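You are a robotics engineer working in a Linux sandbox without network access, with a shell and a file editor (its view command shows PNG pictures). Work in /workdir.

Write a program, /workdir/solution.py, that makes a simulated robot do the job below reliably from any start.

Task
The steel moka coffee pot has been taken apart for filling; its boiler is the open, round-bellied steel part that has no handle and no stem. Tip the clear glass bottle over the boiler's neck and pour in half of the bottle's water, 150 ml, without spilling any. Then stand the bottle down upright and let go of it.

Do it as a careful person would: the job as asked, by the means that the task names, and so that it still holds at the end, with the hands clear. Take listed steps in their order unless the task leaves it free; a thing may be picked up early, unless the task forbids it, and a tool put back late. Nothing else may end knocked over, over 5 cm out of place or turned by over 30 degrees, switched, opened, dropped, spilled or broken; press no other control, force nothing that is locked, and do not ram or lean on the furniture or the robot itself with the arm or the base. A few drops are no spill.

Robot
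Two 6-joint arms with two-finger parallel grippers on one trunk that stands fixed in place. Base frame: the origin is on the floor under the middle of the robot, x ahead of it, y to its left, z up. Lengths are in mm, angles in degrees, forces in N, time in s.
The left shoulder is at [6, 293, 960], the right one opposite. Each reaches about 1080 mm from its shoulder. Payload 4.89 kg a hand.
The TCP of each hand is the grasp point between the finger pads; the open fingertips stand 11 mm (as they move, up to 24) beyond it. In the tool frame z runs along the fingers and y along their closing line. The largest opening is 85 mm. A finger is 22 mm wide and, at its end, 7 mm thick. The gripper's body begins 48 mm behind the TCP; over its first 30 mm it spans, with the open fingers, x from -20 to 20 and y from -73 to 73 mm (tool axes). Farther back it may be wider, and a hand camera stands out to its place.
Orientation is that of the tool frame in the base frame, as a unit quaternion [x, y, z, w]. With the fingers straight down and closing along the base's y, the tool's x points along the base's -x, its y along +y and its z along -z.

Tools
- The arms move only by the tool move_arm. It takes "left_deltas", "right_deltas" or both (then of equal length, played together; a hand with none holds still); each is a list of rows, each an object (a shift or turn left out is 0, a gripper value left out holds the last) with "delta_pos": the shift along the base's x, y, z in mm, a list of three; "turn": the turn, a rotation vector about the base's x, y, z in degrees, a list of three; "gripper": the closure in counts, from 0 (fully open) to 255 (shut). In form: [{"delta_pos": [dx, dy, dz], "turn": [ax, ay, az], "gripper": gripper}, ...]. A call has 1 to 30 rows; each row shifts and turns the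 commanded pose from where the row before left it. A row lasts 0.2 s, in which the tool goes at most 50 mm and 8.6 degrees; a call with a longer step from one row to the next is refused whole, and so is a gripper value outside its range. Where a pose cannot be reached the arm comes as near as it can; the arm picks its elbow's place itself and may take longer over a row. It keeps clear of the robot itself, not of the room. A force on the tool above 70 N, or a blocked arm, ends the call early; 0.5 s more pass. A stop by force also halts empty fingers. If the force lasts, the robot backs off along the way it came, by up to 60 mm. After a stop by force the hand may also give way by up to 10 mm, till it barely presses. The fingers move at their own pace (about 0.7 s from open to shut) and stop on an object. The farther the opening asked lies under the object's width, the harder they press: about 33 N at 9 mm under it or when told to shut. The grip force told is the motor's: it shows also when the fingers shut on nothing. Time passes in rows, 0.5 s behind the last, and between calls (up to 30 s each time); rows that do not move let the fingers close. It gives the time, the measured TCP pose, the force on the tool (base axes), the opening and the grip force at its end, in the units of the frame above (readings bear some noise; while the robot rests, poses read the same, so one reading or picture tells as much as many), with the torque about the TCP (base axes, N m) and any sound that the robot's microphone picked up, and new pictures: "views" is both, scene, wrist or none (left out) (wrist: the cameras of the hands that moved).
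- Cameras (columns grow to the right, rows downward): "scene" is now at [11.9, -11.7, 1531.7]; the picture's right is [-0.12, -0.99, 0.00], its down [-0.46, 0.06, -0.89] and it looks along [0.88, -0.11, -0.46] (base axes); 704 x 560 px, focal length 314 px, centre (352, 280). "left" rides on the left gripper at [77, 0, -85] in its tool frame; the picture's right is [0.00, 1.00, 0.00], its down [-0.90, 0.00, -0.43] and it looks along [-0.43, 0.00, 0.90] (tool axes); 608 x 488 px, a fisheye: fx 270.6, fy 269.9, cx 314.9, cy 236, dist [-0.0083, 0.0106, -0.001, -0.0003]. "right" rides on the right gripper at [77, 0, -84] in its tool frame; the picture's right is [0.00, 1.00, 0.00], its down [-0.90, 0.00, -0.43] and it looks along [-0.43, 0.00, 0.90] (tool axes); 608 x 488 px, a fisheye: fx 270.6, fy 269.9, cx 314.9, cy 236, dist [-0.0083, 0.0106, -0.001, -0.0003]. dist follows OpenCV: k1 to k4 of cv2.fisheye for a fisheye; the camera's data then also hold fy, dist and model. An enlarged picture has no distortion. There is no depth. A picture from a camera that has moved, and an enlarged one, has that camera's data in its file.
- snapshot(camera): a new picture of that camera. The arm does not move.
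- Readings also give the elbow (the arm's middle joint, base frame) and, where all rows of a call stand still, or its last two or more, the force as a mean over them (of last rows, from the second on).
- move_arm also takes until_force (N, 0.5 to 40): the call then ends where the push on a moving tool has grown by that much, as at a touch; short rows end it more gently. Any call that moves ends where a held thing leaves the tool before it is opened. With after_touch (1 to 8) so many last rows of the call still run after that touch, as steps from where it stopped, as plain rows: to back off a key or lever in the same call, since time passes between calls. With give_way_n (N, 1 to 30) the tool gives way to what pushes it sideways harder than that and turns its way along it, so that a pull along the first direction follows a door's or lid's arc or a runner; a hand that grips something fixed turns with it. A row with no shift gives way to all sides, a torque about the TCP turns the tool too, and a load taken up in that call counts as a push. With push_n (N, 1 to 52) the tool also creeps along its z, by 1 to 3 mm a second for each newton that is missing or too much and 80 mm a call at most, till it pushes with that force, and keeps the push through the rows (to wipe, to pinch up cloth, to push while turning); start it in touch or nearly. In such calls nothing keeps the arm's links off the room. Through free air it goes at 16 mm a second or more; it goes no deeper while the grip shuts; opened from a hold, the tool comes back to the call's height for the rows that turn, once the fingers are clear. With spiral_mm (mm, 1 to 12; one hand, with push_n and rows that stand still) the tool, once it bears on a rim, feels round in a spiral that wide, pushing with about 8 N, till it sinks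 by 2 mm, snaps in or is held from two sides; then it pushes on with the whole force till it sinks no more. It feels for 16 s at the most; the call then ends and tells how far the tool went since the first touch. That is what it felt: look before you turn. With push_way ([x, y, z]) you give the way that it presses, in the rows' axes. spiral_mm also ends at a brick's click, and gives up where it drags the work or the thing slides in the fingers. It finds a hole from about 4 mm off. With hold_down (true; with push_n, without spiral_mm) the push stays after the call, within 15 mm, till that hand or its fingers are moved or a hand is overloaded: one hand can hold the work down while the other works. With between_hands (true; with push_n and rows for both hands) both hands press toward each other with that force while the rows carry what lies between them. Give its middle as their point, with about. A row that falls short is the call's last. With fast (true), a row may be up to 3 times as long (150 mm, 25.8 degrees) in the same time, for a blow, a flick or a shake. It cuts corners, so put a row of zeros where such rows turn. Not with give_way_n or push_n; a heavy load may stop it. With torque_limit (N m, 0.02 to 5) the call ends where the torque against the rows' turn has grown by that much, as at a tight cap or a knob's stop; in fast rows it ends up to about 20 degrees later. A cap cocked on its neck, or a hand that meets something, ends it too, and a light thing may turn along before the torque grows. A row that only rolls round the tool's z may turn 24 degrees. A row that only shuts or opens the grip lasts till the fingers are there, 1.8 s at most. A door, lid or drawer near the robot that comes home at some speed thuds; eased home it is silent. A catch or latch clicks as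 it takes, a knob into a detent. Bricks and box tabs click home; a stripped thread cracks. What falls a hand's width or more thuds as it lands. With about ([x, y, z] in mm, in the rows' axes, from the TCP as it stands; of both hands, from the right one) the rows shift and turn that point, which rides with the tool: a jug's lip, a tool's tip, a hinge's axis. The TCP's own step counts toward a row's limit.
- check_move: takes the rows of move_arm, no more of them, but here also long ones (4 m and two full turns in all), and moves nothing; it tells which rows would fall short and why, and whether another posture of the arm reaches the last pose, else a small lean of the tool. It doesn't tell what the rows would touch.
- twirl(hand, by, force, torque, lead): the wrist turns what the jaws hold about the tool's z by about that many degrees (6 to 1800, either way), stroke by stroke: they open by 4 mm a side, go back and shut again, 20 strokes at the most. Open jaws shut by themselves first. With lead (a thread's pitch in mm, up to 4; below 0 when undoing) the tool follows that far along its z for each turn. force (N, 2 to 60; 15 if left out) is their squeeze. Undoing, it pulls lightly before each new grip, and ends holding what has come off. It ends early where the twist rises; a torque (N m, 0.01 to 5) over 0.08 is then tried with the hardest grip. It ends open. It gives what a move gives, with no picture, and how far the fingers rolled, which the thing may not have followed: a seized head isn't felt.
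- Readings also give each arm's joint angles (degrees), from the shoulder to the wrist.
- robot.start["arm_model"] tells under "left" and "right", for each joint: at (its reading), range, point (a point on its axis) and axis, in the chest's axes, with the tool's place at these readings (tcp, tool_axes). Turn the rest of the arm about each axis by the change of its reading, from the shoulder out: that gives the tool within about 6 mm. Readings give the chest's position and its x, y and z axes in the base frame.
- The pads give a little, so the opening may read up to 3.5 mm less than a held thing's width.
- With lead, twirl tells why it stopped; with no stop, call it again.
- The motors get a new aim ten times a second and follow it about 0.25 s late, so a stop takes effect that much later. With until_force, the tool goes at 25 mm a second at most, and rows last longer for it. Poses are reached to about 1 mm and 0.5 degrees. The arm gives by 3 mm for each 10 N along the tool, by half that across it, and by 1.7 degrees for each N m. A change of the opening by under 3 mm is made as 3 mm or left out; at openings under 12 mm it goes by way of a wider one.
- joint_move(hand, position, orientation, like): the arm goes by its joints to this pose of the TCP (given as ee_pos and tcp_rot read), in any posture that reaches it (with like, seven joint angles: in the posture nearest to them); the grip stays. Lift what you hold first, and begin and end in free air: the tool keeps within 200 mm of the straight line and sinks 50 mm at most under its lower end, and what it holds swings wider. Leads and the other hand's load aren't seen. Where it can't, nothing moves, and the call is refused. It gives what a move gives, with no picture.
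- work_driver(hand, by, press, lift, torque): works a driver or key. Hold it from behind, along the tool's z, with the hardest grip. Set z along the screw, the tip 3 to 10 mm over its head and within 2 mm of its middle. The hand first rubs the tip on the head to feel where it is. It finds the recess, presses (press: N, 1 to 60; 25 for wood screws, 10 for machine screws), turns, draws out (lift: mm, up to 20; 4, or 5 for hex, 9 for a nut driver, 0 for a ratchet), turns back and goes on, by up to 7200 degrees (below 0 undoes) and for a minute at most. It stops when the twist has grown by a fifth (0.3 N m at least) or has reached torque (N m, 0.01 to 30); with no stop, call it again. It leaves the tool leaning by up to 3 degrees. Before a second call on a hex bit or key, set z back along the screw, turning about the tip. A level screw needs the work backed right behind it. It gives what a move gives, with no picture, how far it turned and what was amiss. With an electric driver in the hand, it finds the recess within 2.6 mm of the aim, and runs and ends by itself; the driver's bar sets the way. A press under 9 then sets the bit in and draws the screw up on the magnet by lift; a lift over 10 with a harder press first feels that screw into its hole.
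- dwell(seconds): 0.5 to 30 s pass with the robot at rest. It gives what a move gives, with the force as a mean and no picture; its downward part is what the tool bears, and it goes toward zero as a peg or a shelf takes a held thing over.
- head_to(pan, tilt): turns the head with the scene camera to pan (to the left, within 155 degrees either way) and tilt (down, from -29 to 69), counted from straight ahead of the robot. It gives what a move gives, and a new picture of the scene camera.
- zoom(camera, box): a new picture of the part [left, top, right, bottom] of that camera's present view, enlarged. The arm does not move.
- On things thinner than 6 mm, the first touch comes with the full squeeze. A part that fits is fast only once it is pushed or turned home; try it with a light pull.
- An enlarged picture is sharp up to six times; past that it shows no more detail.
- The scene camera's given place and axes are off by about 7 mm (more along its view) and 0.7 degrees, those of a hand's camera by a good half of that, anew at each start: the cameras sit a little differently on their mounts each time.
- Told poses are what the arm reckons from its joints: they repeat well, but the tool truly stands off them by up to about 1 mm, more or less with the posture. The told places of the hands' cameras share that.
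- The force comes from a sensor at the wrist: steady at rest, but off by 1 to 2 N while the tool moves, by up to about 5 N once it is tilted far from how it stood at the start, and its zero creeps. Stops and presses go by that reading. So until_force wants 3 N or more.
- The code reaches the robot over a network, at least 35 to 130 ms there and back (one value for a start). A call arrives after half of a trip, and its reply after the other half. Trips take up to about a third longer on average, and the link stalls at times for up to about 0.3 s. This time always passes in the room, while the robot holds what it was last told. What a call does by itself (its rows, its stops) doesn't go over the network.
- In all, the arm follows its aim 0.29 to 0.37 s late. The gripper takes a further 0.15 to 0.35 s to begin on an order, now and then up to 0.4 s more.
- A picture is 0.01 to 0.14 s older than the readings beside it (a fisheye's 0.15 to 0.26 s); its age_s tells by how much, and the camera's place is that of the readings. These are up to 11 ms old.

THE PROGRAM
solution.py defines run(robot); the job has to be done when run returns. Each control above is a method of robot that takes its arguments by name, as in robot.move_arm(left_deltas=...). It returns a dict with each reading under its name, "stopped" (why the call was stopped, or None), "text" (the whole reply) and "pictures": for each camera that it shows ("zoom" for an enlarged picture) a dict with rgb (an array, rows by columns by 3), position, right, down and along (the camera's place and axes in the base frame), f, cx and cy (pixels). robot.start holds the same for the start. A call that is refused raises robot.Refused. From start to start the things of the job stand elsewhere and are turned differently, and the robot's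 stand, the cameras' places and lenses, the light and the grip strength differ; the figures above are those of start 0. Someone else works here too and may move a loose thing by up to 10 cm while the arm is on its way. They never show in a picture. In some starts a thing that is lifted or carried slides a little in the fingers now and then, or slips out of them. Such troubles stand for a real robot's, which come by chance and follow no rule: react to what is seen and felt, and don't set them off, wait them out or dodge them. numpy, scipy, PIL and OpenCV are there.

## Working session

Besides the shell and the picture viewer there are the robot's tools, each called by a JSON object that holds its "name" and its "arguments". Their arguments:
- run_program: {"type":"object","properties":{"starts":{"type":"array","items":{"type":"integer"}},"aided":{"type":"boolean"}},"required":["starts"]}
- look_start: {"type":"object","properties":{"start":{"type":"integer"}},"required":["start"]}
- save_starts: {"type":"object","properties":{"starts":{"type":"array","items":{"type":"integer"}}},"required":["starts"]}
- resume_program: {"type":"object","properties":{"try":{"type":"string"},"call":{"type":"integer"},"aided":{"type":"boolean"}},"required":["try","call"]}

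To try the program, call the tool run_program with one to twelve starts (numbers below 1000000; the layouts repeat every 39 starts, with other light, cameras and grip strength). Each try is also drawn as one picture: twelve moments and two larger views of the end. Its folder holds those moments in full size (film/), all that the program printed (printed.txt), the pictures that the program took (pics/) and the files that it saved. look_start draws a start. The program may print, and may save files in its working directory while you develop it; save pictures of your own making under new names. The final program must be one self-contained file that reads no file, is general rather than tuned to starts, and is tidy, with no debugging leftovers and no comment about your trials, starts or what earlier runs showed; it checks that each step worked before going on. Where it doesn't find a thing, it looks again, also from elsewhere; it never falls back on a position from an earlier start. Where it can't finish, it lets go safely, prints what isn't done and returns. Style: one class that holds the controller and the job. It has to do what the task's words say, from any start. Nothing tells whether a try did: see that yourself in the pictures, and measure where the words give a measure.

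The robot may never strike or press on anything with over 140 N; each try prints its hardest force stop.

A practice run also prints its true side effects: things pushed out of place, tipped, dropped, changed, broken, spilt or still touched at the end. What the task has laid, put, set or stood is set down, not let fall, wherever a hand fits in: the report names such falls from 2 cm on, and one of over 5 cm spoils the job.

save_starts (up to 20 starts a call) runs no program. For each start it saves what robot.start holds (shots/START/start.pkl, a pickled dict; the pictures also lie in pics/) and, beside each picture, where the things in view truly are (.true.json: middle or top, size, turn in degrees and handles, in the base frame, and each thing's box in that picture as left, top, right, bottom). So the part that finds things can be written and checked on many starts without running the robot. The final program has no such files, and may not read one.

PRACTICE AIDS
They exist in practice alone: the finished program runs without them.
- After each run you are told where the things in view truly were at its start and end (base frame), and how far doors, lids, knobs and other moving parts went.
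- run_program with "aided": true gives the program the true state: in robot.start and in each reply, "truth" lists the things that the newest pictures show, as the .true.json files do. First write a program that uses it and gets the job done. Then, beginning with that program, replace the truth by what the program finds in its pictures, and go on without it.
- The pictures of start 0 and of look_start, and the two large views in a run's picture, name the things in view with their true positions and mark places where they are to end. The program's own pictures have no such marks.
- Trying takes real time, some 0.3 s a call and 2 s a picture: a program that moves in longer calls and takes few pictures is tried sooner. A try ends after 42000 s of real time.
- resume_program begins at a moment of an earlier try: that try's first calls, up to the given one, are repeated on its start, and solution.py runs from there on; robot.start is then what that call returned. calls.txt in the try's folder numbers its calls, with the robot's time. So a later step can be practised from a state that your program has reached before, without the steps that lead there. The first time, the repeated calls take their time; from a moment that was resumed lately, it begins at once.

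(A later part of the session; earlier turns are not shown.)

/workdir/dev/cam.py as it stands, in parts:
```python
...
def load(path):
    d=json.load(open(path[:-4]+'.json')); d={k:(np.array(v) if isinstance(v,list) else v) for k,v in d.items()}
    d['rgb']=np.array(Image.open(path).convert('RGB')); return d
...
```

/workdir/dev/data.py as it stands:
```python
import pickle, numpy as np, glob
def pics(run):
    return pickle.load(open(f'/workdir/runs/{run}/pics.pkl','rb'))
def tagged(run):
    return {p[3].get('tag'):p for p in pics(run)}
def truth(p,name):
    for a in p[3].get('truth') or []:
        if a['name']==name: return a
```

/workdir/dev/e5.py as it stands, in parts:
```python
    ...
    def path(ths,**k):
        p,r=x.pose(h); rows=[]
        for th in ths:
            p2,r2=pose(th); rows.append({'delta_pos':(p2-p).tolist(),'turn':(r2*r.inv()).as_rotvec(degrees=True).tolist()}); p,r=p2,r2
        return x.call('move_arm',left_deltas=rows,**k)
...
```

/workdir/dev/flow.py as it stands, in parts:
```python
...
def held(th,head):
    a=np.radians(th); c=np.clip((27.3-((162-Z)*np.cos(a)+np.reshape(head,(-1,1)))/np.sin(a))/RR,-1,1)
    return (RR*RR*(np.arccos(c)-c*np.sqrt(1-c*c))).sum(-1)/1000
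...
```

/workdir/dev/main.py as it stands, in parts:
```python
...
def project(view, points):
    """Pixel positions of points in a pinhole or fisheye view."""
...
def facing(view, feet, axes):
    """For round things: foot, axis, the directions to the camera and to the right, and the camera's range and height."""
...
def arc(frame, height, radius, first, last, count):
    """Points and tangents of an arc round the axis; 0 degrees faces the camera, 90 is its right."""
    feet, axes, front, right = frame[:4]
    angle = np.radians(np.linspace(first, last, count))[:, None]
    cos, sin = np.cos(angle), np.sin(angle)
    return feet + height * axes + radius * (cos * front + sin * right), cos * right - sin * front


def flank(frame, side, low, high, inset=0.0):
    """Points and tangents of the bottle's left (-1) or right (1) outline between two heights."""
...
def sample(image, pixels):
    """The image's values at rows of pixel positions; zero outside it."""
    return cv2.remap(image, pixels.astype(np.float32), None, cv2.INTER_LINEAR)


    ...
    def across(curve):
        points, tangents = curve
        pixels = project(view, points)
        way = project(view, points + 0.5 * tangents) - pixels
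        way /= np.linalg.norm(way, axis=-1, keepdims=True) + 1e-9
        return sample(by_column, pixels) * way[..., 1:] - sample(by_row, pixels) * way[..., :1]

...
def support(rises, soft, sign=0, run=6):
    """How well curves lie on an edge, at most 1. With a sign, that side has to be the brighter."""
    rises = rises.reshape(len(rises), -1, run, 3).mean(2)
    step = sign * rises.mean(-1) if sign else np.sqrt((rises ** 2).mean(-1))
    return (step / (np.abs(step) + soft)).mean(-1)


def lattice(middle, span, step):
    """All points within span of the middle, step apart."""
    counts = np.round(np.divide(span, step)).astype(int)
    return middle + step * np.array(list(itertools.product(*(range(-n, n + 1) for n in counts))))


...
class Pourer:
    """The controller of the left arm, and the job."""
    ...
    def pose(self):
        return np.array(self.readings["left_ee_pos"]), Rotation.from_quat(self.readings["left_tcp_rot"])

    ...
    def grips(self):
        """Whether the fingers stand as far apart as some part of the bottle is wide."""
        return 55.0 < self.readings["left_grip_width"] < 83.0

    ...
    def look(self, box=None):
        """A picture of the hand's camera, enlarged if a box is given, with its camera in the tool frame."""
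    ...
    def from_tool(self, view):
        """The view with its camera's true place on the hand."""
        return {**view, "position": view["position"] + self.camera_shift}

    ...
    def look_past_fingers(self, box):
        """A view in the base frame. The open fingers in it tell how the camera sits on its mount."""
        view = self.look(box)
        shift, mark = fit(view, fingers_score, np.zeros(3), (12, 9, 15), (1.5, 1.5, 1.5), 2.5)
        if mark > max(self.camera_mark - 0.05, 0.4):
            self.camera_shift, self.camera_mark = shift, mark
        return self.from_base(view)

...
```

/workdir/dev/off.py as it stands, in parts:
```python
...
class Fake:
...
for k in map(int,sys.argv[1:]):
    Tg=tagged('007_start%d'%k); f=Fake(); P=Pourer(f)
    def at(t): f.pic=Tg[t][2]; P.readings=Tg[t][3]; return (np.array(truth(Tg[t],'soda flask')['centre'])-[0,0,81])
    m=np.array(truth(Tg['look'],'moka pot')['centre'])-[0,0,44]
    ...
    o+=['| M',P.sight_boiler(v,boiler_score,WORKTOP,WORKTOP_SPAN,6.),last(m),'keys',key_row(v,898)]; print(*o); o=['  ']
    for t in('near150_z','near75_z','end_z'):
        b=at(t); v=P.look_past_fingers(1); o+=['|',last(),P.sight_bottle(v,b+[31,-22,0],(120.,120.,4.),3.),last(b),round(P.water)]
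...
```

View /tmp/v/a.png

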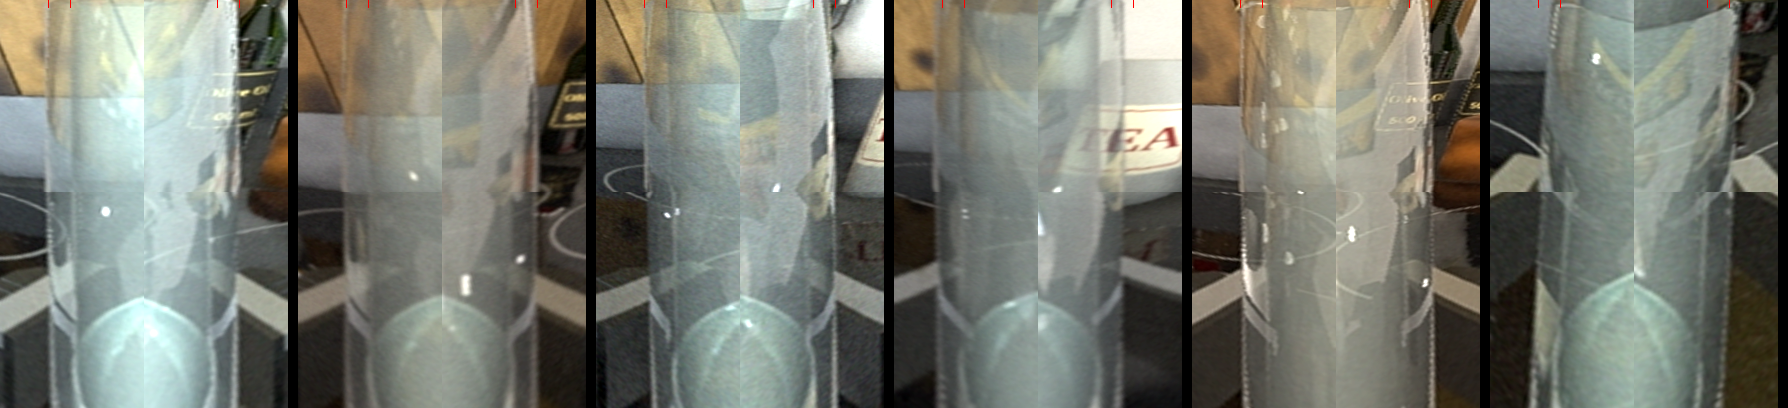

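```bash
cd /workdir/dev && cat > off4.py <<'EOF'
import sys; args=sys.argv[1:]; sys.argv=sys.argv[:1]
from off import *
import os
if not os.path.exists('/tmp/v/held.pkl'):
    V=[]
    for k in range(3,15):
        Tg=tagged('007_start%d'%k); f=Fake(); P=Pourer(f)
        def at(t): f.pic=Tg[t][2]; P.readings=Tg[t][3]
        at('near75_z'); P.look_past_fingers(1)
        for t in('open','shut_z','look_z','tilt_z','after_z','near75_z'):
            at(t); p,r=P.pose(); c=r.inv().apply(np.array(truth(Tg[t],'soda flask')['centre'])-p)
            V.append((k,t,P.from_tool(P.look(1 if t!='open' else None)),c+[81,0,0]))
    pickle.dump(V,open('/tmp/v/held.pkl','wb'))
V=pickle.load(open('/tmp/v/held.pkl','rb'))
def glassy(v):
    img=cv2.GaussianBlur(M.brightness0(v),(0,0),.7)
    pts=lattice(np.array([40.,0,2]),(20,20,0),(4,4,1)); T=np.median(sample(img,project(v,pts[None]))[0],0)
    d=img-T; g=d.mean(-1,keepdims=True)
    return -np.sqrt(((g+CW*(d-g))**2).mean(-1,keepdims=True)).repeat(3,-1)
M.brightness0=M.brightness
M.brightness=lambda v:v['img']
CW,WI,SOFT,PR=map(float,args)
def score(view,across,grips):
    lean=np.radians(grips[:,3]); axes=np.stack([np.cos(lean),0*lean,np.sin(lean)],-1)
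    frame=facing(view,grips[:,:3]-162*axes,axes)
    m=[support(across(flank(frame,side,low,high)),SOFT,1) for side in(-1,1) for low,high in((84,117),(120,160))]
    if WI: m+=[WI*support(across(flank(frame,side,low,high,3.4)),SOFT,1) for side in(-1,1) for low,high in((84,117),(120,160))]
    eye=np.sign(162-frame[5][:,0,0])
    near=across(arc(frame,162,29.8,-70,70,48)); far=across(arc(frame,162,28.5,100,260,24))
    m+=[2*support(near,SOFT,-1),support(far,SOFT,1,4)]
    return np.sum(m,0)/(7+4*WI)-PR*(np.abs(grips[:,2]-2)+np.abs(grips[:,3]))
row=[]
for k,t,v,c in V:
    v['img']=glassy(v)
    X,s=_f(v,score,np.array([70.,0,2,0]),(27,.8,16,9),(1.5,.8,2,3),2.) if (_f:=M.fit) else 0
    row.append('%5.1f %4.1f %4.1f %.2f'%(X[0]-c[0],(X[2]-c[2]) if t!='near75_z' else 0,X[3],s))
    if t=='near75_z': print('%2d'%k,' | '.join(row)); row=[]
EOF
(python off4.py 2 0 0.08 0 > /tmp/v/o1 & python off4.py 2 0.5 0.08 0 > /tmp/v/o2; wait) 2>&1 | tail -3; tail -12 /tmp/v/o1; echo; tail -12 /tmp/v/o2
```

```text
 3  -1.5 -0.3 -0.3 0.59 |  -1.8 -0.4 -0.0 0.56 |   0.9  7.8 -4.2 0.52 |  -0.4 -0.9 -0.6 0.53 |  -1.5 -1.0 -0.3 0.50 |  -4.0  0.0 -0.9 0.21
 4  -0.3  9.2  1.2 0.48 |  -1.6  1.6  1.2 0.50 |  -1.3  2.4  1.2 0.59 |   0.9  2.1  1.2 0.55 |  -1.9  2.5  1.2 0.59 |  -5.9  0.0 -1.5 0.27
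 5  -1.0 -0.8 -0.6 0.49 |  -0.8  0.6  0.9 0.49 |   0.4  2.9  0.0 0.48 |  -0.7 -0.4 -0.6 0.55 |   0.4  2.0 -0.3 0.49 | -25.0  0.0 -6.6 0.19
 6  -0.5  0.3  0.0 0.54 |  -0.5  0.1  0.3 0.52 |  -0.6  0.5  0.3 0.58 |   0.4  0.6  0.3 0.57 |  -0.3  0.2  0.6 0.57 |  -9.9  0.0 -1.2 0.20
 7   0.5 -1.0 -1.2 0.51 |   0.6 -1.0 -0.6 0.51 |  -0.1 -0.7 -0.3 0.54 |   0.9 -1.5 -0.6 0.53 |   0.6 -0.6  0.0 0.53 | -22.3  0.0 -5.4 0.17
 8  -1.6  3.9  1.8 0.50 |  -1.3  3.6  2.4 0.47 |  -1.4 -1.1 -0.6 0.50 |  -0.6 -0.9 -0.9 0.52 |  -1.4 -0.3 -0.6 0.49 |  -5.3  0.0 -2.4 0.24
 9  -0.7 -1.5 -0.9 0.51 |  -0.4 -0.9 -0.6 0.50 |  -0.8 -1.0 -0.3 0.59 |  -0.2 -0.6 -0.9 0.55 |  -0.7  0.0 -0.0 0.58 |  -3.2  0.0 -4.8 0.28
10  -0.5 -1.1 -0.6 0.47 |  -0.3 -0.6 -0.3 0.42 |  -0.3 -0.5 -0.3 0.50 |   0.2 -0.8 -0.3 0.53 |   0.4 -2.8 -2.1 0.56 |  -3.3  0.0 -3.0 0.25
11  -0.3 -0.2 -0.3 0.51 |  -0.5 -0.5  0.3 0.48 |  -1.0  0.1  0.3 0.55 |  -0.8 -0.6 -0.3 0.52 |  -0.9 -0.4 -0.0 0.55 |  -3.7  0.0 -4.8 0.20
12  -1.8  5.1  0.6 0.50 |  -1.7  4.4  0.3 0.45 |   0.8 12.1 11.1 0.52 |  -5.5  3.6  3.0 0.53 |   1.1 12.3 11.4 0.54 |  -6.6  0.0  0.3 0.20
13  -1.2 -0.8 -0.9 0.48 |  -0.8 -0.6  0.0 0.46 |  -0.8  0.3  0.6 0.57 |  -0.0  0.2  0.0 0.55 |  -1.4 -0.4  0.3 0.54 |  -7.4  0.0 -10.5 0.21
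14   1.1  1.0 -0.9 0.40 |   0.5 -1.3 -0.6 0.43 |   0.6 -1.2 -0.9 0.47 |   0.8 -1.0 -0.9 0.54 |   0.6 -1.7 -0.9 0.47 |  -3.3  0.0 -6.9 0.17

 3  -1.4 -0.7 -0.6 0.52 |  -1.8 -0.8 -0.0 0.49 |   0.9  7.4 -4.2 0.45 |  -0.5 -0.9 -0.3 0.46 |  -1.7  3.2  0.6 0.43 |  -4.0  0.0 -0.9 0.16
 4  -1.0  5.0  0.9 0.45 |  -1.6  1.6  1.2 0.44 |  -1.3  2.4  1.2 0.48 |   0.7  1.9  1.5 0.49 |  -1.9  2.1  0.9 0.47 |  -5.9  0.0 -1.5 0.20
 5  -1.0 -1.4 -0.9 0.44 |  -0.9  0.8  1.2 0.43 |   1.2  6.5  0.3 0.42 |  -0.9 -0.6 -0.3 0.45 |   1.2  6.0  0.3 0.41 | -25.2  0.0 -6.3 0.14
 6  -0.6  0.1  0.0 0.47 |  -0.5 -0.1  0.3 0.44 |  -0.6  0.5  0.3 0.46 |   0.4  0.4  0.3 0.47 |  -0.3  0.2  0.6 0.46 |  -9.9  0.0 -1.2 0.13
 7   0.3 -1.0 -0.9 0.46 |   0.6 -1.0 -0.6 0.43 |  -0.1 -0.7 -0.3 0.43 |   0.9 -1.7 -0.6 0.45 |   0.6 -1.0 -0.3 0.42 | -47.9  0.0  4.2 0.12
 8  -1.6  3.9  1.8 0.45 |  -1.3  3.2  2.1 0.42 |  -1.7  1.9  1.8 0.40 |   0.0  3.3  0.0 0.39 |  -0.7  0.7 -1.5 0.41 |  -5.3  0.0 -2.7 0.17
 9  -0.9 -1.3 -0.6 0.48 |  -0.4 -1.5 -0.9 0.45 |  -0.9 -1.0  0.0 0.49 |  -0.3 -1.2 -0.9 0.47 |  -0.5 -0.8 -0.6 0.48 |  -3.2  0.0 -4.8 0.22
10  -0.5 -1.3 -0.6 0.43 |  -0.2 -1.2 -0.6 0.39 |  -0.3 -1.3 -0.6 0.41 |   0.1 -1.4 -0.3 0.46 |   0.2 -0.0 -1.8 0.50 |  -3.3  0.0 -3.0 0.17
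11  -0.3 -0.0  0.0 0.46 |   0.1  3.7  0.6 0.41 |  -1.1  0.1  0.6 0.46 |  -0.8 -0.8 -0.3 0.46 |  -1.0 -0.4  0.3 0.45 |  -8.1  0.0 -11.1 0.17
12  -1.8  4.9  0.6 0.43 |  -1.4  8.8  0.9 0.39 |   1.1 11.3 10.8 0.47 |  -5.4  3.0  3.0 0.50 |   1.1 12.1 11.4 0.49 |  -7.9  0.0 -8.7 0.15
13  -1.2 -1.0 -0.9 0.43 |  -0.9 -0.2  0.6 0.40 |  -0.8  0.3  0.6 0.45 |  -0.2 -0.4  0.0 0.46 |  -1.4 -1.0  0.0 0.43 | -18.5  0.0  1.5 0.16
14   1.1  1.0 -0.9 0.40 |   0.5 -1.5 -0.6 0.40 |   1.2  1.0 -0.6 0.35 |   0.7 -1.6 -0.9 0.42 |   0.6 -1.9 -0.9 0.38 |  -4.4  0.0 -6.6 0.12
```

```bash
cd /workdir/dev && sed -i 's/if WI: m+=\[WI\*support(across(flank(frame,side,low,high,3.4)),SOFT,1)/if WI: m+=[-WI*np.maximum(0,support(across(flank(frame,side,low,high,-3.2)),SOFT,1))/; s/(7+4\*WI)/7/' off4.py && (python off4.py 2 0 0.08 0.003 > /tmp/v/o1 & python off4.py 2 0.7 0.08 0.001 > /tmp/v/o2; wait) 2>&1 | tail -3; tail -12 /tmp/v/o1; echo; tail -12 /tmp/v/o2
```

```text
 3  -1.5 -0.3 -0.3 0.58 |  -1.8 -0.4  0.0 0.56 |  -1.6 -1.0 -0.3 0.50 |  -0.4 -0.7 -0.3 0.52 |   1.0  8.0 -4.2 0.49 |  -4.0  0.0 -0.9 0.19
 4  -0.3  8.8  0.9 0.44 |  -1.6  1.6  1.2 0.49 |  -1.3  2.4  1.2 0.58 |   0.9  1.9  1.2 0.54 |  -1.9  2.5  1.2 0.58 |  -5.9  0.0 -1.5 0.21
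 5  -1.0 -0.8 -0.6 0.49 |  -0.8  0.4  0.6 0.48 |   0.4  2.9  0.0 0.47 |  -0.9 -0.4 -0.3 0.55 |   0.4  2.0 -0.3 0.48 | -48.6  0.0  2.4 0.13
 6  -0.5  0.3  0.0 0.54 |  -0.5  0.1  0.3 0.52 |  -0.6  0.5  0.3 0.57 |   0.4  0.6  0.3 0.57 |  -0.3  0.2  0.6 0.57 | -10.1  0.0 -0.9 0.15
 7   0.3 -0.8 -0.9 0.50 |   0.6 -0.6 -0.3 0.50 |  -0.1 -0.3  0.0 0.53 |   0.9 -1.5 -0.6 0.53 |   0.6 -0.6  0.0 0.53 | -46.0  0.0  1.8 0.14
 8  -1.6  3.9  1.8 0.48 |  -1.3  3.2  2.1 0.46 |  -1.4 -1.1 -0.6 0.50 |  -0.6 -0.9 -0.9 0.52 |  -1.4 -0.5 -0.6 0.49 |  -5.3  0.0 -2.7 0.18
 9  -0.9 -1.3 -0.6 0.51 |  -0.4 -0.9 -0.6 0.50 |  -0.8 -1.0 -0.3 0.58 |  -0.2 -0.6 -0.9 0.55 |  -0.7  0.0  0.0 0.57 |  -3.2  0.0 -4.8 0.22
10  -0.5 -0.7 -0.3 0.47 |  -0.3 -0.6 -0.3 0.42 |  -0.3 -0.5 -0.3 0.50 |   0.2 -0.8 -0.3 0.53 |   0.4 -2.8 -2.1 0.55 |  -3.3  0.0 -3.0 0.20
11  -0.3 -0.0  0.0 0.51 |  -0.5 -0.5  0.3 0.48 |  -1.0  0.1  0.3 0.55 |  -0.8 -0.6 -0.3 0.52 |  -0.9 -0.4  0.0 0.55 |  -3.7  0.0 -4.8 0.16
12  -1.8  5.1  0.6 0.48 |  -1.7  4.4  0.3 0.43 |  -1.7  2.3  2.1 0.45 |  -5.4  3.4  2.7 0.49 |  -1.6  3.7  3.0 0.48 |  -6.6  0.0  0.3 0.17
13  -1.2 -0.6 -0.6 0.47 |  -0.8 -0.6  0.0 0.46 |  -0.8  0.3  0.6 0.57 |  -0.0  0.2  0.0 0.55 |  -1.4 -0.4  0.3 0.54 |  -7.4  0.0 -10.5 0.18
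14   1.1  1.0 -0.9 0.40 |   0.5 -1.3 -0.6 0.43 |   0.6 -1.2 -0.9 0.46 |   0.8 -1.0 -0.9 0.53 |   0.6 -1.3 -0.6 0.46 |  -5.7  0.0 -3.0 0.13

 3  -1.4 -0.9 -0.6 0.57 |  -1.8 -0.4  0.0 0.56 |   0.8  6.6 -4.2 0.47 |  -0.4 -0.7 -0.3 0.50 |  -2.6  2.6  2.7 0.45 |  -4.0  0.0 -0.9 0.21
 4  -0.3  8.8  1.2 0.43 |  -1.6  1.8  1.2 0.49 |  -1.3  2.4  1.2 0.57 |   0.9  2.3  1.5 0.52 |  -1.9  2.5  1.2 0.58 |  -5.9  0.0 -1.5 0.25
 5  -1.0 -0.8 -0.6 0.47 |  -0.8  0.6  0.9 0.47 |   0.4  2.9  0.0 0.46 |  -0.7 -0.2 -0.3 0.53 |   0.4  2.0 -0.3 0.47 | -25.2  0.0 -6.3 0.14
 6  -0.5  0.3  0.0 0.53 |  -0.5  0.1  0.3 0.50 |  -0.6  0.5  0.3 0.56 |   0.4  0.6  0.3 0.57 |  -0.3  0.2  0.6 0.56 | -10.1  0.0 -0.9 0.18
 7   0.3 -0.8 -0.9 0.50 |   0.6 -1.0 -0.6 0.50 |  -0.1 -0.7 -0.3 0.52 |   0.9 -1.5 -0.6 0.53 |   0.6 -0.6  0.0 0.53 | -45.5  0.0 -5.7 0.15
 8  -1.6  3.5  1.5 0.48 |  -1.3  3.2  2.1 0.46 |  -1.4 -1.1 -0.6 0.49 |  -0.6 -0.9 -0.9 0.52 |  -0.8  1.1 -0.9 0.48 |  -5.3  0.0 -2.7 0.20
 9  -0.7 -1.3 -0.9 0.50 |  -0.4 -0.9 -0.6 0.48 |  -0.8 -1.0 -0.3 0.59 |  -0.2 -0.6 -0.9 0.53 |  -0.7  0.0  0.0 0.57 |  -3.2  0.0 -4.8 0.24
10  -0.5 -0.7 -0.3 0.44 |  -0.2 -1.0 -0.6 0.39 |  -0.3 -0.5 -0.3 0.48 |   0.2 -0.8 -0.3 0.52 |   0.4 -2.8 -2.1 0.56 |  -3.3  0.0 -3.0 0.21
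11  -0.1 -0.2 -0.3 0.48 |  -0.5 -0.5  0.3 0.45 |  -1.0  0.1  0.3 0.55 |  -0.9 -0.8 -0.3 0.50 |  -0.9 -0.4  0.0 0.52 |  -9.0  0.0 -9.3 0.17
12  -1.6  5.7  0.6 0.42 |  -2.3 -0.6  0.0 0.42 |   0.8 12.1 11.1 0.48 |  -5.5  3.4  3.0 0.48 |   1.2 12.1 11.4 0.50 |  -5.4  0.0 -3.0 0.17
13  -1.2 -0.8 -0.9 0.45 |  -0.8 -0.6  0.0 0.44 |  -0.8  0.3  0.6 0.57 |  -0.0  0.2  0.0 0.53 |  -1.4 -0.2  0.3 0.53 |  -6.5  0.0 -3.0 0.20
14   0.5 -1.0 -0.9 0.47 |   0.7 -1.1 -0.6 0.42 |   0.6 -1.2 -0.9 0.45 |   0.8 -1.0 -0.9 0.53 |   0.6 -1.7 -0.9 0.45 |  -3.2  0.0 -6.9 0.15
```

```bash
cd /workdir; ls; ls dev; wc dev/main.py; cat dev/main.py
```

```text
dev
pics
runs
shots
solution.py
start0
summ.py
cam.py
data.py
e1.py
e2.py
e3.py
e4.py
e5.py
flow.py
kin.py
main.py
mont.py
off.py
off2.py
off3.py
off4.py
reach.py
t1.py
t10.py
t11.py
t2.py
t3.py
t4.py
t5.py
t6.py
t7.py
t8.py
t9.py
vis.py
vol.py
xlib.py
  554  3244 26094 dev/main.py
"""Pours 150 ml of water from the glass bottle into the moka pot's boiler.

The left hand does the job, held level with its camera on top, so that the tool's x points
up, its y to the right and its z ahead. Things are found by fitting their outlines to the
edges in that camera's pictures. Lengths are in mm, angles in degrees, volumes in ml.
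"""

import itertools

import cv2
import numpy as np
from scipy.spatial.transform import Rotation

UP = np.array([0.0, 0.0, 1.0])

# The job
DOSE = 150.0
DOSE_TOLERANCE = 15.0
ROUNDS = 8

# The things; a thing's place is the middle of its foot
BOTTLE_HEIGHT = 162.0
BOTTLE_PROFILE = ([0.0, 118.0, BOTTLE_HEIGHT], [40.1, 40.1, 30.0])  # heights, outer radii
BOTTLE_WALL = 2.7
BOTTLE_FLOOR = 4.5
BORE = BOTTLE_PROFILE[1][0] - BOTTLE_WALL
LIP = np.array([0.0, -29.0, 0.0])  # from the middle of the mouth, in tool axes
BOILER_HEIGHT = 88.0
BOILER_NECK = (40.0, 43.5)  # inner and outer radius
KEY_OFFSETS = (0, 40, 80, 140, 180, 220, 260)  # the hob's keys, from the left one
WORKTOP = np.array([850.0, 0.0, 894.0])  # middle of the area that is searched
WORKTOP_SPAN = (240.0, 480.0, 0.0)

# The hand
ARM_FOOT = np.array([60.0, 420.0])  # the upright axis that the arm swings about
LEVEL_POSTURE = [14, -8, 0, 110, 10, -85, 0]
FINGER_TOP = (9.5, (44.0, 49.5), (-26.1, 7.9))  # x, y span and z span of an open finger's bright face
GRIP_HEIGHT = 73.0
GRIP_MOUTH = np.array([BOTTLE_HEIGHT - GRIP_HEIGHT, 0.0, 2.0])  # the mouth in the tool frame
CARRY_HEIGHT = 40.0
KEY_CLEARANCE = 58.0  # from the bottle's axis to the row of keys
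HAND_CLEARANCE = 138.0  # from the hand's axis to the boiler's axis
LOOKOUTS = (([540, 80, 1150], -18, 22), ([550, 50, 1100], -32, 14), ([520, 200, 1170], -8, 24))
STAND_OFFS = ((220, 70), (150, 35), (75, 0))  # how far behind and above the grip the hand stops to look
WIDE_BOX, NEAR_BOX, GRIP_BOX = [110, 90, 520, 330], [160, 70, 470, 390], [150, 25, 480, 450]

# The pour. A slow stream clings to the glass and runs back under the shoulder, so the bottle
# is tipped briskly, and its lip is kept beyond the neck's middle while the stream is weak.
ROW_TIME = 0.2
STROKE = np.array([32, 24, 16, 8, 0, 0, 0, 0, 0, 8, 16, 24, 32])  # each row's tilt short of the steepest
LIP_TILTS = [48, 56, 64, 72, 80, 88, 95]
LIP_BEYOND = [-6, 4, 12, 12, 8, 0, -3]  # past the neck's middle
LIP_ABOVE = [66, 61, 53, 42, 30, 19, 13]  # over the rim
OUTFLOW = 0.667  # ml/s for each square mm of the water's head over the lip


# Geometry

def level_hand(yaw, pitch=0.0):
    """The tool's orientation with the camera on top, headed to yaw and dipped by pitch."""
    ahead = Rotation.from_matrix([[0, 0, 1], [0, -1, 0], [1, 0, 0]])
    return Rotation.from_euler("ZY", [yaw, pitch], degrees=True) * ahead


def bearing(place):
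    """The yaw at which the arm points straight at a place."""
    x, y = place[:2] - ARM_FOOT
    return np.degrees(np.arctan2(y, x))


def project(view, points):
    """Pixel positions of points in a pinhole or fisheye view."""
    x, y, z = np.moveaxis((points - view["position"]) @ view["axes"].T, -1, 0)
    if view.get("model") == "fisheye":
        radius = np.hypot(x, y) + 1e-9
        angle = np.arctan2(radius, z)
        scale = angle * np.polyval([*view["dist"][::-1], 1.0], angle ** 2) / radius
    else:
        scale = 1.0 / np.maximum(z, 1.0)
    return np.stack([view["cx"] + view["f"] * scale * x,
                     view["cy"] + view.get("fy", view["f"]) * scale * y], -1)


def facing(view, feet, axes):
    """For round things: foot, axis, the directions to the camera and to the right, and the camera's range and height."""
    feet = np.atleast_2d(feet)[:, None]
    axes = np.atleast_2d(axes)[:, None]
    sight = view["position"] - feet
    height = (sight * axes).sum(-1, keepdims=True)
    front = sight - height * axes
    distance = np.linalg.norm(front, axis=-1, keepdims=True) + 1e-9
    front = front / distance
    return feet, axes, front, np.cross(axes, front), distance, height


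def arc(frame, height, radius, first, last, count):
    """Points and tangents of an arc round the axis; 0 degrees faces the camera, 90 is its right."""
    feet, axes, front, right = frame[:4]
    angle = np.radians(np.linspace(first, last, count))[:, None]
    cos, sin = np.cos(angle), np.sin(angle)
    return feet + height * axes + radius * (cos * front + sin * right), cos * right - sin * front


def flank(frame, side, low, high, inset=0.0):
    """Points and tangents of the bottle's left (-1) or right (1) outline between two heights."""
    feet, axes, front, right, distance, eye = frame
    height = np.linspace(low, high, 24)[:, None]
    radius = np.interp(height, *BOTTLE_PROFILE) - inset
    slope = (radius[-1] - radius[0]) / (high - low)
    cos = np.clip((radius - slope * (height - eye)) / distance, -1.0, 1.0)
    outward = cos * front + side * np.sqrt(1.0 - cos ** 2) * right
    return feet + height * axes + radius * outward, side * (axes + slope * outward)


# Vision

def sample(image, pixels):
    """The image's values at rows of pixel positions; zero outside it."""
    return cv2.remap(image, pixels.astype(np.float32), None, cv2.INTER_LINEAR)


def brightness(view):
    return np.log(view["rgb"].astype(np.float32) + 25.0)


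def edge_meter(view, blur):
    """A function that gives each colour's rise in brightness across curves, from their right to their left."""
    image = cv2.GaussianBlur(brightness(view), (0, 0), blur)
    by_column = cv2.Sobel(image, -1, 1, 0, scale=0.31 * blur)
    by_row = cv2.Sobel(image, -1, 0, 1, scale=0.31 * blur)

    def across(curve):
        points, tangents = curve
        pixels = project(view, points)
        way = project(view, points + 0.5 * tangents) - pixels
        way /= np.linalg.norm(way, axis=-1, keepdims=True) + 1e-9
        return sample(by_column, pixels) * way[..., 1:] - sample(by_row, pixels) * way[..., :1]

    return across


def support(rises, soft, sign=0, run=6):
    """How well curves lie on an edge, at most 1. With a sign, that side has to be the brighter."""
    rises = rises.reshape(len(rises), -1, run, 3).mean(2)
    step = sign * rises.mean(-1) if sign else np.sqrt((rises ** 2).mean(-1))
    return (step / (np.abs(step) + soft)).mean(-1)


def lattice(middle, span, step):
    """All points within span of the middle, step apart."""
    counts = np.round(np.divide(span, step)).astype(int)
    return middle + step * np.array(list(itertools.product(*(range(-n, n + 1) for n in counts))))


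def fit(view, score, middle, span, step, blur):
    """The best values and their mark: a coarse search, then a climb from each of its best hits."""
    step = np.array(step, float)
    guesses = lattice(middle, span, step)
    meters = [edge_meter(view, b) for b in (blur, 0.6 * blur + 0.2, 0.9)]
    marks = np.concatenate([score(view, meters[0], part)
                            for part in np.array_split(guesses, len(guesses) // 2000 + 1)])
    around = lattice(0.0, step, step)
    hits = []
    for _ in range(5):
        values = guesses[marks.argmax()]
        marks[(np.abs(guesses - values) <= 2.5 * step).all(1)] = -np.inf
        for meter, share in zip(meters + meters[-1:], (0.7, 0.4, 0.2, 0.1)):
            for _ in range(5):
                trials = values + share * around
                results = score(view, meter, trials)
                values = trials[results.argmax()]
        hits.append((values, results.max()))
    return max(hits, key=lambda hit: hit[1])


def fingers_score(view, across, shifts):
    """Marks shifts of the camera by the bright top faces of the open fingers (tool frame)."""
    x, (inner, outer), (rear, tip) = FINGER_TOP
    marks = []
    for side in (-1, 1):
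        corners = np.array([[x, side * y, z] for y, z in
                            ((inner, rear), (outer, rear), (outer, tip), (inner, tip))])
        # The first and last edges border on the dark finger, the others on any background.
        for edge, (sign, count) in enumerate(((side, 6), (0, 12), (0, 6), (side, 12))):
            start, way = corners[edge], corners[(edge + 1) % 4] - corners[edge]
            points = start + np.linspace(0.15, 0.85, count)[:, None] * way - shifts[:, None]
            marks.append(count * support(across((points, way / np.linalg.norm(way))), 0.3, sign))
    return sum(marks) / 72


def standing_score(view, across, feet):
    """Marks places for the upright bottle by its flanks, shoulders, mouth and the water's bright foot."""
    frame = facing(view, feet, UP)
    marks = [support(across(flank(frame, side, low, high)), 0.15)
             for side in (-1, 1) for low, high in ((10, 62), (64, 116), (120, 160))]
    marks.append(support(across(arc(frame, BOTTLE_HEIGHT, 29.5, -80, 80, 24)), 0.15))
    marks += 2 * [support(across(arc(frame, 3.2, 34.8, -60, 60, 24)), 0.15, sign=1)]
    return np.sqrt(np.maximum(marks, 0.0)).mean(0) ** 2


def held_score(view, across, grips):
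    """Marks grips, each the mouth's place in the tool frame and the bottle's lean about the closing line."""
    lean = np.radians(grips[:, 3])
    axes = np.stack([np.cos(lean), 0 * lean, np.sin(lean)], -1)
    frame = facing(view, grips[:, :3] - BOTTLE_HEIGHT * axes, axes)
    marks = [support(across(flank(frame, side, low, high, inset)), 0.08)
             for side in (-1, 1) for low, high in ((84, 117), (120, 160)) for inset in (0.0, BOTTLE_WALL)]
    marks += 3 * [support(across(arc(frame, BOTTLE_HEIGHT, 29.8, -70, 70, 48)), 0.08)]
    marks += 2 * [support(across(arc(frame, BOTTLE_HEIGHT, 28.5, 100, 260, 24)), 0.08, run=4)]
    return np.sqrt(marks).mean(0) ** 2


def neck_score(view, across, feet):
    """Marks places for the boiler by its bright rim round a dark opening."""
    frame = facing(view, feet, UP)
    inner, outer = BOILER_NECK
    return np.mean([support(across(arc(frame, BOILER_HEIGHT, radius, first, first + 170, 24)), 0.3, sign, run=3)
                    for radius, first, sign in ((inner, -85, -1), (inner, 95, -1), (outer, 95, 1))], 0)


def boiler_score(view, across, feet):
    """Marks places for the boiler by its neck and by the shine of its belly, which a ring on the hob lacks."""
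    frame = facing(view, feet, UP)
    grey = brightness(view).mean(-1)
    belly = sample(grey, project(view, arc(frame, 76.0, 47.0, -60, 60, 12)[0])).mean(-1)
    opening = sample(grey, project(view, arc(frame, BOILER_HEIGHT, 26.0, 0, 330, 12)[0])).mean(-1)
    return 0.75 * neck_score(view, across, feet) + 0.25 * np.tanh(belly - opening)


def water_in(view, foot):
    """The water in the standing bottle, or None. Its surface is greener than the glass and darker than its side."""
    levels = np.arange(10.0, 112.0, 0.25)
    frame = facing(view, foot + levels[:, None] * UP, UP)
    across = edge_meter(view, 1.0)
    near = -across(arc(frame, 0.0, BORE, -70, 70, 48)).mean((1, 2))
    far = across(arc(frame, 0.0, BORE, 75, 285, 72)).mean(1) @ [-1, 1, 0]
    clarity = far + 0.1 * near
    if clarity.max() < 0.016:
        return None
    return np.pi * BORE ** 2 * (levels[clarity.argmax()] - BOTTLE_FLOOR) / 1000


def key_row(view, height):
    """The x of the hob's row of keys, or None. The keys show as bright dots in a plan of the worktop."""
    xs = WORKTOP[0] + np.arange(-WORKTOP_SPAN[0], WORKTOP_SPAN[0], 2.0)
    ys = WORKTOP[1] + np.arange(-WORKTOP_SPAN[1], WORKTOP_SPAN[1], 2.0)
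    x, y = np.meshgrid(xs, ys, indexing="ij")
    plan = sample(brightness(view).mean(-1), project(view, np.stack([x, y, 0 * x + height], -1)))
    plan = cv2.GaussianBlur(plan, (0, 0), 1.5)
    circle = cv2.circle(np.zeros((15, 15), np.uint8), (7, 7), 7, 1)
    dots = np.tanh(np.maximum(plan - cv2.dilate(plan, circle), 0.0) / 0.15)
    marks = np.mean([np.roll(dots, offset // 2, 1) for offset in KEY_OFFSETS], 0).max(1)
    return xs[marks.argmax()] if marks.max() > 0.45 else None


# Water

def water_left(water, tilts):
    """What stays in the bottle when it runs through these tilts, one a row. The lip acts as a weir."""
    heights = np.arange(BOTTLE_FLOOR, BOTTLE_HEIGHT)
    radii = np.interp(heights, *BOTTLE_PROFILE) - BOTTLE_WALL
    heads = np.arange(50.0)
    tick = ROW_TIME / 10
    for tilt in np.radians(np.interp(np.arange(0, len(tilts) - 1, 0.1), range(len(tilts)), tilts)):
        depths = ((BOTTLE_HEIGHT - heights) * np.cos(tilt) + heads[:, None]) / np.sin(tilt)
        cos = np.clip((radii[-1] - depths) / radii, -1.0, 1.0)
        volumes = (radii ** 2 * (np.arccos(cos) - cos * np.sqrt(1.0 - cos ** 2))).sum(1) / 1000
        water -= tick * OUTFLOW * np.interp(water, volumes, heads) ** 2
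    return water


def stroke_for(water, rest):
    """The tilts of a stroke that pours the water down to the rest."""
    steepest = np.arange(98.0, 72.0, -2.0)
    return np.interp(rest, [water_left(water, tilt - STROKE) for tilt in steepest], steepest) - STROKE


class Pourer:
    """The controller of the left arm, and the job."""

    def __init__(self, robot):
        self.robot = robot
        self.readings = robot.start
        self.camera_shift, self.camera_mark = np.zeros(3), 0.0
        self.bottle = self.boiler = self.keys_x = None
        self.mouth = GRIP_MOUTH
        self.holding = False
        self.first_water = self.water = None

    # Moving

    def call(self, control, **arguments):
        """Runs a control that moves or waits; False if it was stopped."""
        self.readings = getattr(self.robot, control)(**arguments)
        return not self.readings["stopped"]

    def pose(self):
        return np.array(self.readings["left_ee_pos"]), Rotation.from_quat(self.readings["left_tcp_rot"])

    def follow(self, poses, **options):
        """Moves through the poses, one a row; False if stopped."""
        poses = [self.pose(), *poses]
        rows = [{"delta_pos": (end - start).tolist(), "turn": (after * before.inv()).as_rotvec(degrees=True).tolist()}
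                for (start, before), (end, after) in zip(poses, poses[1:])]
        return all(self.call("move_arm", left_deltas=rows[i:i + 30], **options) for i in range(0, len(rows), 30))

    def go(self, position, rotation, step=15.0, turn=4.5, **options):
        """Moves straight to a pose, by at most step and turn a row; False if stopped or fallen short."""
        start, before = self.pose()
        way, swing = position - start, (rotation * before.inv()).as_rotvec()
        rows = int(max(np.linalg.norm(way) / step, np.degrees(np.linalg.norm(swing)) / turn)) + 1
        shares = np.arange(1, rows + 1) / rows
        if not self.follow([(start + s * way, Rotation.from_rotvec(s * swing) * before) for s in shares], **options):
            return False
        end, after = self.pose()
        return np.linalg.norm(end - position) < 5.0 and np.degrees((after * rotation.inv()).magnitude()) < 2.5

    def go_back(self, back, up):
        position, rotation = self.pose()
        return self.go(position - rotation.apply([0, 0, back]) + up * UP, rotation)

    def set_fingers(self, closure):
        self.call("move_arm", left_deltas=[{"gripper": closure}])

    def grips(self):
        """Whether the fingers stand as far apart as some part of the bottle is wide."""
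        return 55.0 < self.readings["left_grip_width"] < 83.0

    # Seeing

    def look(self, box=None):
        """A picture of the hand's camera, enlarged if a box is given, with its camera in the tool frame."""
        reply = self.robot.zoom(camera="left", box=box) if box else self.robot.snapshot(camera="left")
        picture = reply["pictures"]["zoom" if box else "left"]
        position, rotation = self.pose()
        axes = rotation.inv().apply(np.array([picture["right"], picture["down"], picture["along"]]))
        place = rotation.inv().apply(np.array(picture["position"]) - position)
        return {**picture, "position": place, "axes": axes}

    def from_tool(self, view):
        """The view with its camera's true place on the hand."""
        return {**view, "position": view["position"] + self.camera_shift}

    def from_base(self, view):
        """The view with its camera's true place in the base frame."""
        position, rotation = self.pose()
        return {**view, "position": position + rotation.apply(view["position"] + self.camera_shift),
                "axes": rotation.apply(view["axes"])}

    def look_past_fingers(self, box):
        """A view in the base frame. The open fingers in it tell how the camera sits on its mount."""
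        view = self.look(box)
        shift, mark = fit(view, fingers_score, np.zeros(3), (12, 9, 15), (1.5, 1.5, 1.5), 2.5)
        if mark > max(self.camera_mark - 0.05, 0.4):
            self.camera_shift, self.camera_mark = shift, mark
        return self.from_base(view)

    def sight_bottle(self, view, middle, span, step):
        """Looks for the standing bottle, which has to show its water as well."""
        foot, mark = fit(view, standing_score, middle, span, (step, step, 4.0), 1.8)
        water = water_in(view, foot)
        if mark < 0.55 or water is None:
            return False
        self.bottle, self.water = foot, water
        return True

    def sight_boiler(self, view, score, middle, span, step):
        foot, mark = fit(view, score, middle, span, (step, step, 3.0), 1.8)
        if mark < 0.42:
            return False
        self.boiler = foot
        return True

    def sight_grip(self):
        """Measures where the bottle lies in the hand; True if that is still about where it was taken."""
        (x, _, z, lean), mark = fit(self.from_tool(self.look(GRIP_BOX)), held_score,
                                    np.array([70.0, 0.0, 2.0, 0.0]), (27, 0.8, 16, 9), (1.5, 0.8, 2.0, 3.0), 2.0)
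        if mark < 0.38:
            return False
        self.mouth = np.array([x, 0.0, z])
        return abs(x - GRIP_MOUTH[0]) < 9.0 and abs(z - GRIP_MOUTH[2]) < 11.0 and abs(lean) < 6.0

    # Planning

    def boiler_gap(self, place, yaw):
        """How far a level hand at this place and yaw passes from the boiler's axis."""
        _, right, ahead = level_hand(yaw).inv().apply(self.boiler - place)
        return np.hypot(right, max(ahead, 0.0))

    def heading(self, place):
        """The hand's orientation for taking or leaving the bottle at a place, swung clear of the boiler."""
        yaws = bearing(place) + np.arange(2.0, 27.0, 4.0)
        return level_hand(max(yaws, key=lambda yaw: min(self.boiler_gap(place, yaw), HAND_CLEARANCE)))

    def resting_place(self):
        """The place nearest to where the bottle stood that is clear of the keys and the boiler."""
        place = np.array([max(self.bottle[0], self.keys_x + KEY_CLEARANCE), *self.bottle[1:]])
        while self.boiler_gap(place, bearing(place) + 2.0) < HAND_CLEARANCE:
            place[1] -= 5.0
        return place

    def carrying(self, place, rotation, height=CARRY_HEIGHT):
        """The pose that holds the upright bottle so high over a place."""
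        return place + (height + BOTTLE_HEIGHT) * UP - rotation.apply(self.mouth), rotation

    def beside_boiler(self):
        """The pose from which the tipping starts: the boiler is ahead on the left, in plain view."""
        rotation = level_hand(bearing(self.boiler) - 8.0)
        return self.carrying(self.boiler + rotation.apply([0.0, 140.0, -50.0]), rotation)

    def over_neck(self, tilt):
        """The pose that holds the bottle tipped to the left by tilt, with its lip over the boiler's neck."""
        upright = self.beside_boiler()[1]
        rotation = upright * Rotation.from_euler("z", -tilt, degrees=True)
        # A bottle that has slid down brings the lower finger nearer to the rim.
        finger_room = max(GRIP_MOUTH[0] - self.mouth[0], 0.0) * np.interp(tilt, [64, 80], [1.0, 0.0])
        above = BOILER_HEIGHT + np.interp(tilt, LIP_TILTS, LIP_ABOVE) + finger_room
        lip = self.boiler + upright.apply([above, -np.interp(tilt, LIP_TILTS, LIP_BEYOND), 0.0])
        return lip - rotation.apply(self.mouth + LIP), rotation

    # The steps

    def level_the_hand(self):
        for position in ([520, 130, 1150], [500, 220, 1190], [460, 300, 1220]):
            try:
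                if self.call("joint_move", hand="left", position=position, like=LEVEL_POSTURE,
                             orientation=level_hand(-15, 15).as_quat().tolist()):
                    return
            except self.robot.Refused:
                continue
        raise RuntimeError("the hand could not be turned level")

    def survey(self):
        """Finds the bottle, the boiler and the hob's keys, from one lookout after another."""
        bottle = boiler = False
        for position, yaw, pitch in LOOKOUTS:
            self.go(np.array(position), level_hand(yaw, pitch), step=35.0, turn=7.0)
            view = self.look_past_fingers(WIDE_BOX)
            bottle = bottle or self.sight_bottle(view, WORKTOP, WORKTOP_SPAN, 6.0)
            boiler = boiler or self.sight_boiler(view, boiler_score, WORKTOP, WORKTOP_SPAN, 6.0)
            self.keys_x = self.keys_x or key_row(view, WORKTOP[2] + 4.0)
            if bottle and boiler and self.keys_x:
                return
        raise RuntimeError("no " + ("upright bottle" if not bottle else "boiler" if not boiler else "hob") + " was found")

    def close_in(self, back, up):
        """Goes to a stand-off from the bottle and looks, till the bottle is seen where the hand aims."""
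        for _ in range(4):
            aim, rotation = self.bottle, self.heading(self.bottle)
            if not self.go(aim + rotation.apply([GRIP_HEIGHT + up, 0.0, -back]), rotation, step=25.0):
                return False
            if not self.sight_bottle(self.look_past_fingers(NEAR_BOX), aim, (120.0, 120.0, 4.0), 3.0):
                return False
            if np.linalg.norm(self.bottle - aim) < 0.07 * back:
                return True
        return False

    def pick_up(self):
        """Takes the bottle round its body and lifts it; False, with an empty hand, if it wasn't there."""
        if not all(self.close_in(back, up) for back, up in STAND_OFFS):
            return False
        self.first_water = self.first_water or self.water
        self.mouth, rotation = GRIP_MOUTH, self.pose()[1]
        grip, _ = self.carrying(self.bottle, rotation, 0.0)
        lined_up = self.go(grip - rotation.apply([0.0, 0.0, 60.0]), rotation)
        if lined_up and self.go(grip, rotation, step=10.0) and self.sight_grip():
            self.set_fingers(255)
            self.holding = self.grips()
        if not self.holding:
            self.let_go()
            return False
        self.go(*self.carrying(self.bottle, rotation), step=8.0)
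        return True

    def aim(self, pose, score, span):
        """Goes to a pose by the boiler and checks grip and boiler, till both are as the pose took them to be."""
        for _ in range(3):
            if not (self.go(*pose()) and self.grips()):
                return False
            if not (self.sight_grip() and self.sight_boiler(self.from_base(self.look()), score, self.boiler, span, 3.0)):
                return False
            if np.linalg.norm(pose()[0] - self.pose()[0]) < 12.0:
                return True
        return False

    def pour(self):
        """Carries the bottle to the boiler and pours what is missing, unless grip or aim is in doubt."""
        tilts = stroke_for(self.water, self.first_water - DOSE)
        if (self.grips() and self.sight_grip()
                and self.aim(self.beside_boiler, boiler_score, (120.0, 120.0, 3.0))
                and self.aim(lambda: self.over_neck(tilts[0]), neck_score, (15.0, 15.0, 3.0))
                and self.go(*self.over_neck(tilts[0]))):
            if not self.follow([self.over_neck(tilt) for tilt in tilts[1:]]):
                self.go(*self.over_neck(tilts[0]), turn=8.0)

    def put_down(self):
        """Rights the bottle, stands it down clear of the keys, and lets go once the hob bears it."""
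        if self.grips():
            self.sight_grip()
            if self.pose()[1].apply([1, 0, 0])[2] < 0.98:
                self.go(*self.beside_boiler())
                self.sight_grip()
        if self.grips():
            position, rotation = self.pose()
            self.go(np.array([*position[:2], self.carrying(self.bottle, rotation)[0][2]]), rotation)
            place = self.resting_place()
            rotation = self.heading(place)
            self.go(*self.carrying(place, rotation))
            self.sight_grip()
            for _ in range(4):
                self.go(*self.carrying(place, rotation, -8.0), step=3.0, until_force=3.5)
                if self.pose()[0][2] < self.carrying(place, rotation, 8.0)[0][2]:
                    break
            self.bottle = place
        self.let_go()

    def let_go(self):
        self.set_fingers(0)
        self.holding = False
        self.go_back(STAND_OFFS[-1][0] - GRIP_MOUTH[2], 0.0)

    def poured(self):
        return self.first_water - self.water if self.first_water else 0.0

    def do_job(self):
        self.level_the_hand()
        self.survey()
        for _ in range(ROUNDS):
            if self.pick_up():
                self.pour()
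                self.put_down()
                if self.close_in(*STAND_OFFS[-1]) and self.poured() > DOSE - DOSE_TOLERANCE:
                    return
            self.go_back(60.0, 70.0)
            self.survey()
            if self.poured() > DOSE - DOSE_TOLERANCE:
                return
        raise RuntimeError("the bottle could not be held over the boiler")

    def run(self):
        try:
            self.do_job()
        except (RuntimeError, self.robot.Refused) as trouble:
            print(f"Not done: {trouble}. {self.poured():.0f} of {DOSE:.0f} ml have left the bottle.")
            if self.holding:
                self.put_down()
        else:
            verdict = "Done" if self.poured() < DOSE + DOSE_TOLERANCE else "Not done, too much"
            print(f"{verdict}: poured {self.poured():.0f} of {self.first_water:.0f} ml; the bottle stands upright.")
        self.go_back(60.0, 70.0)


def run(robot):
    Pourer(robot).run()
```

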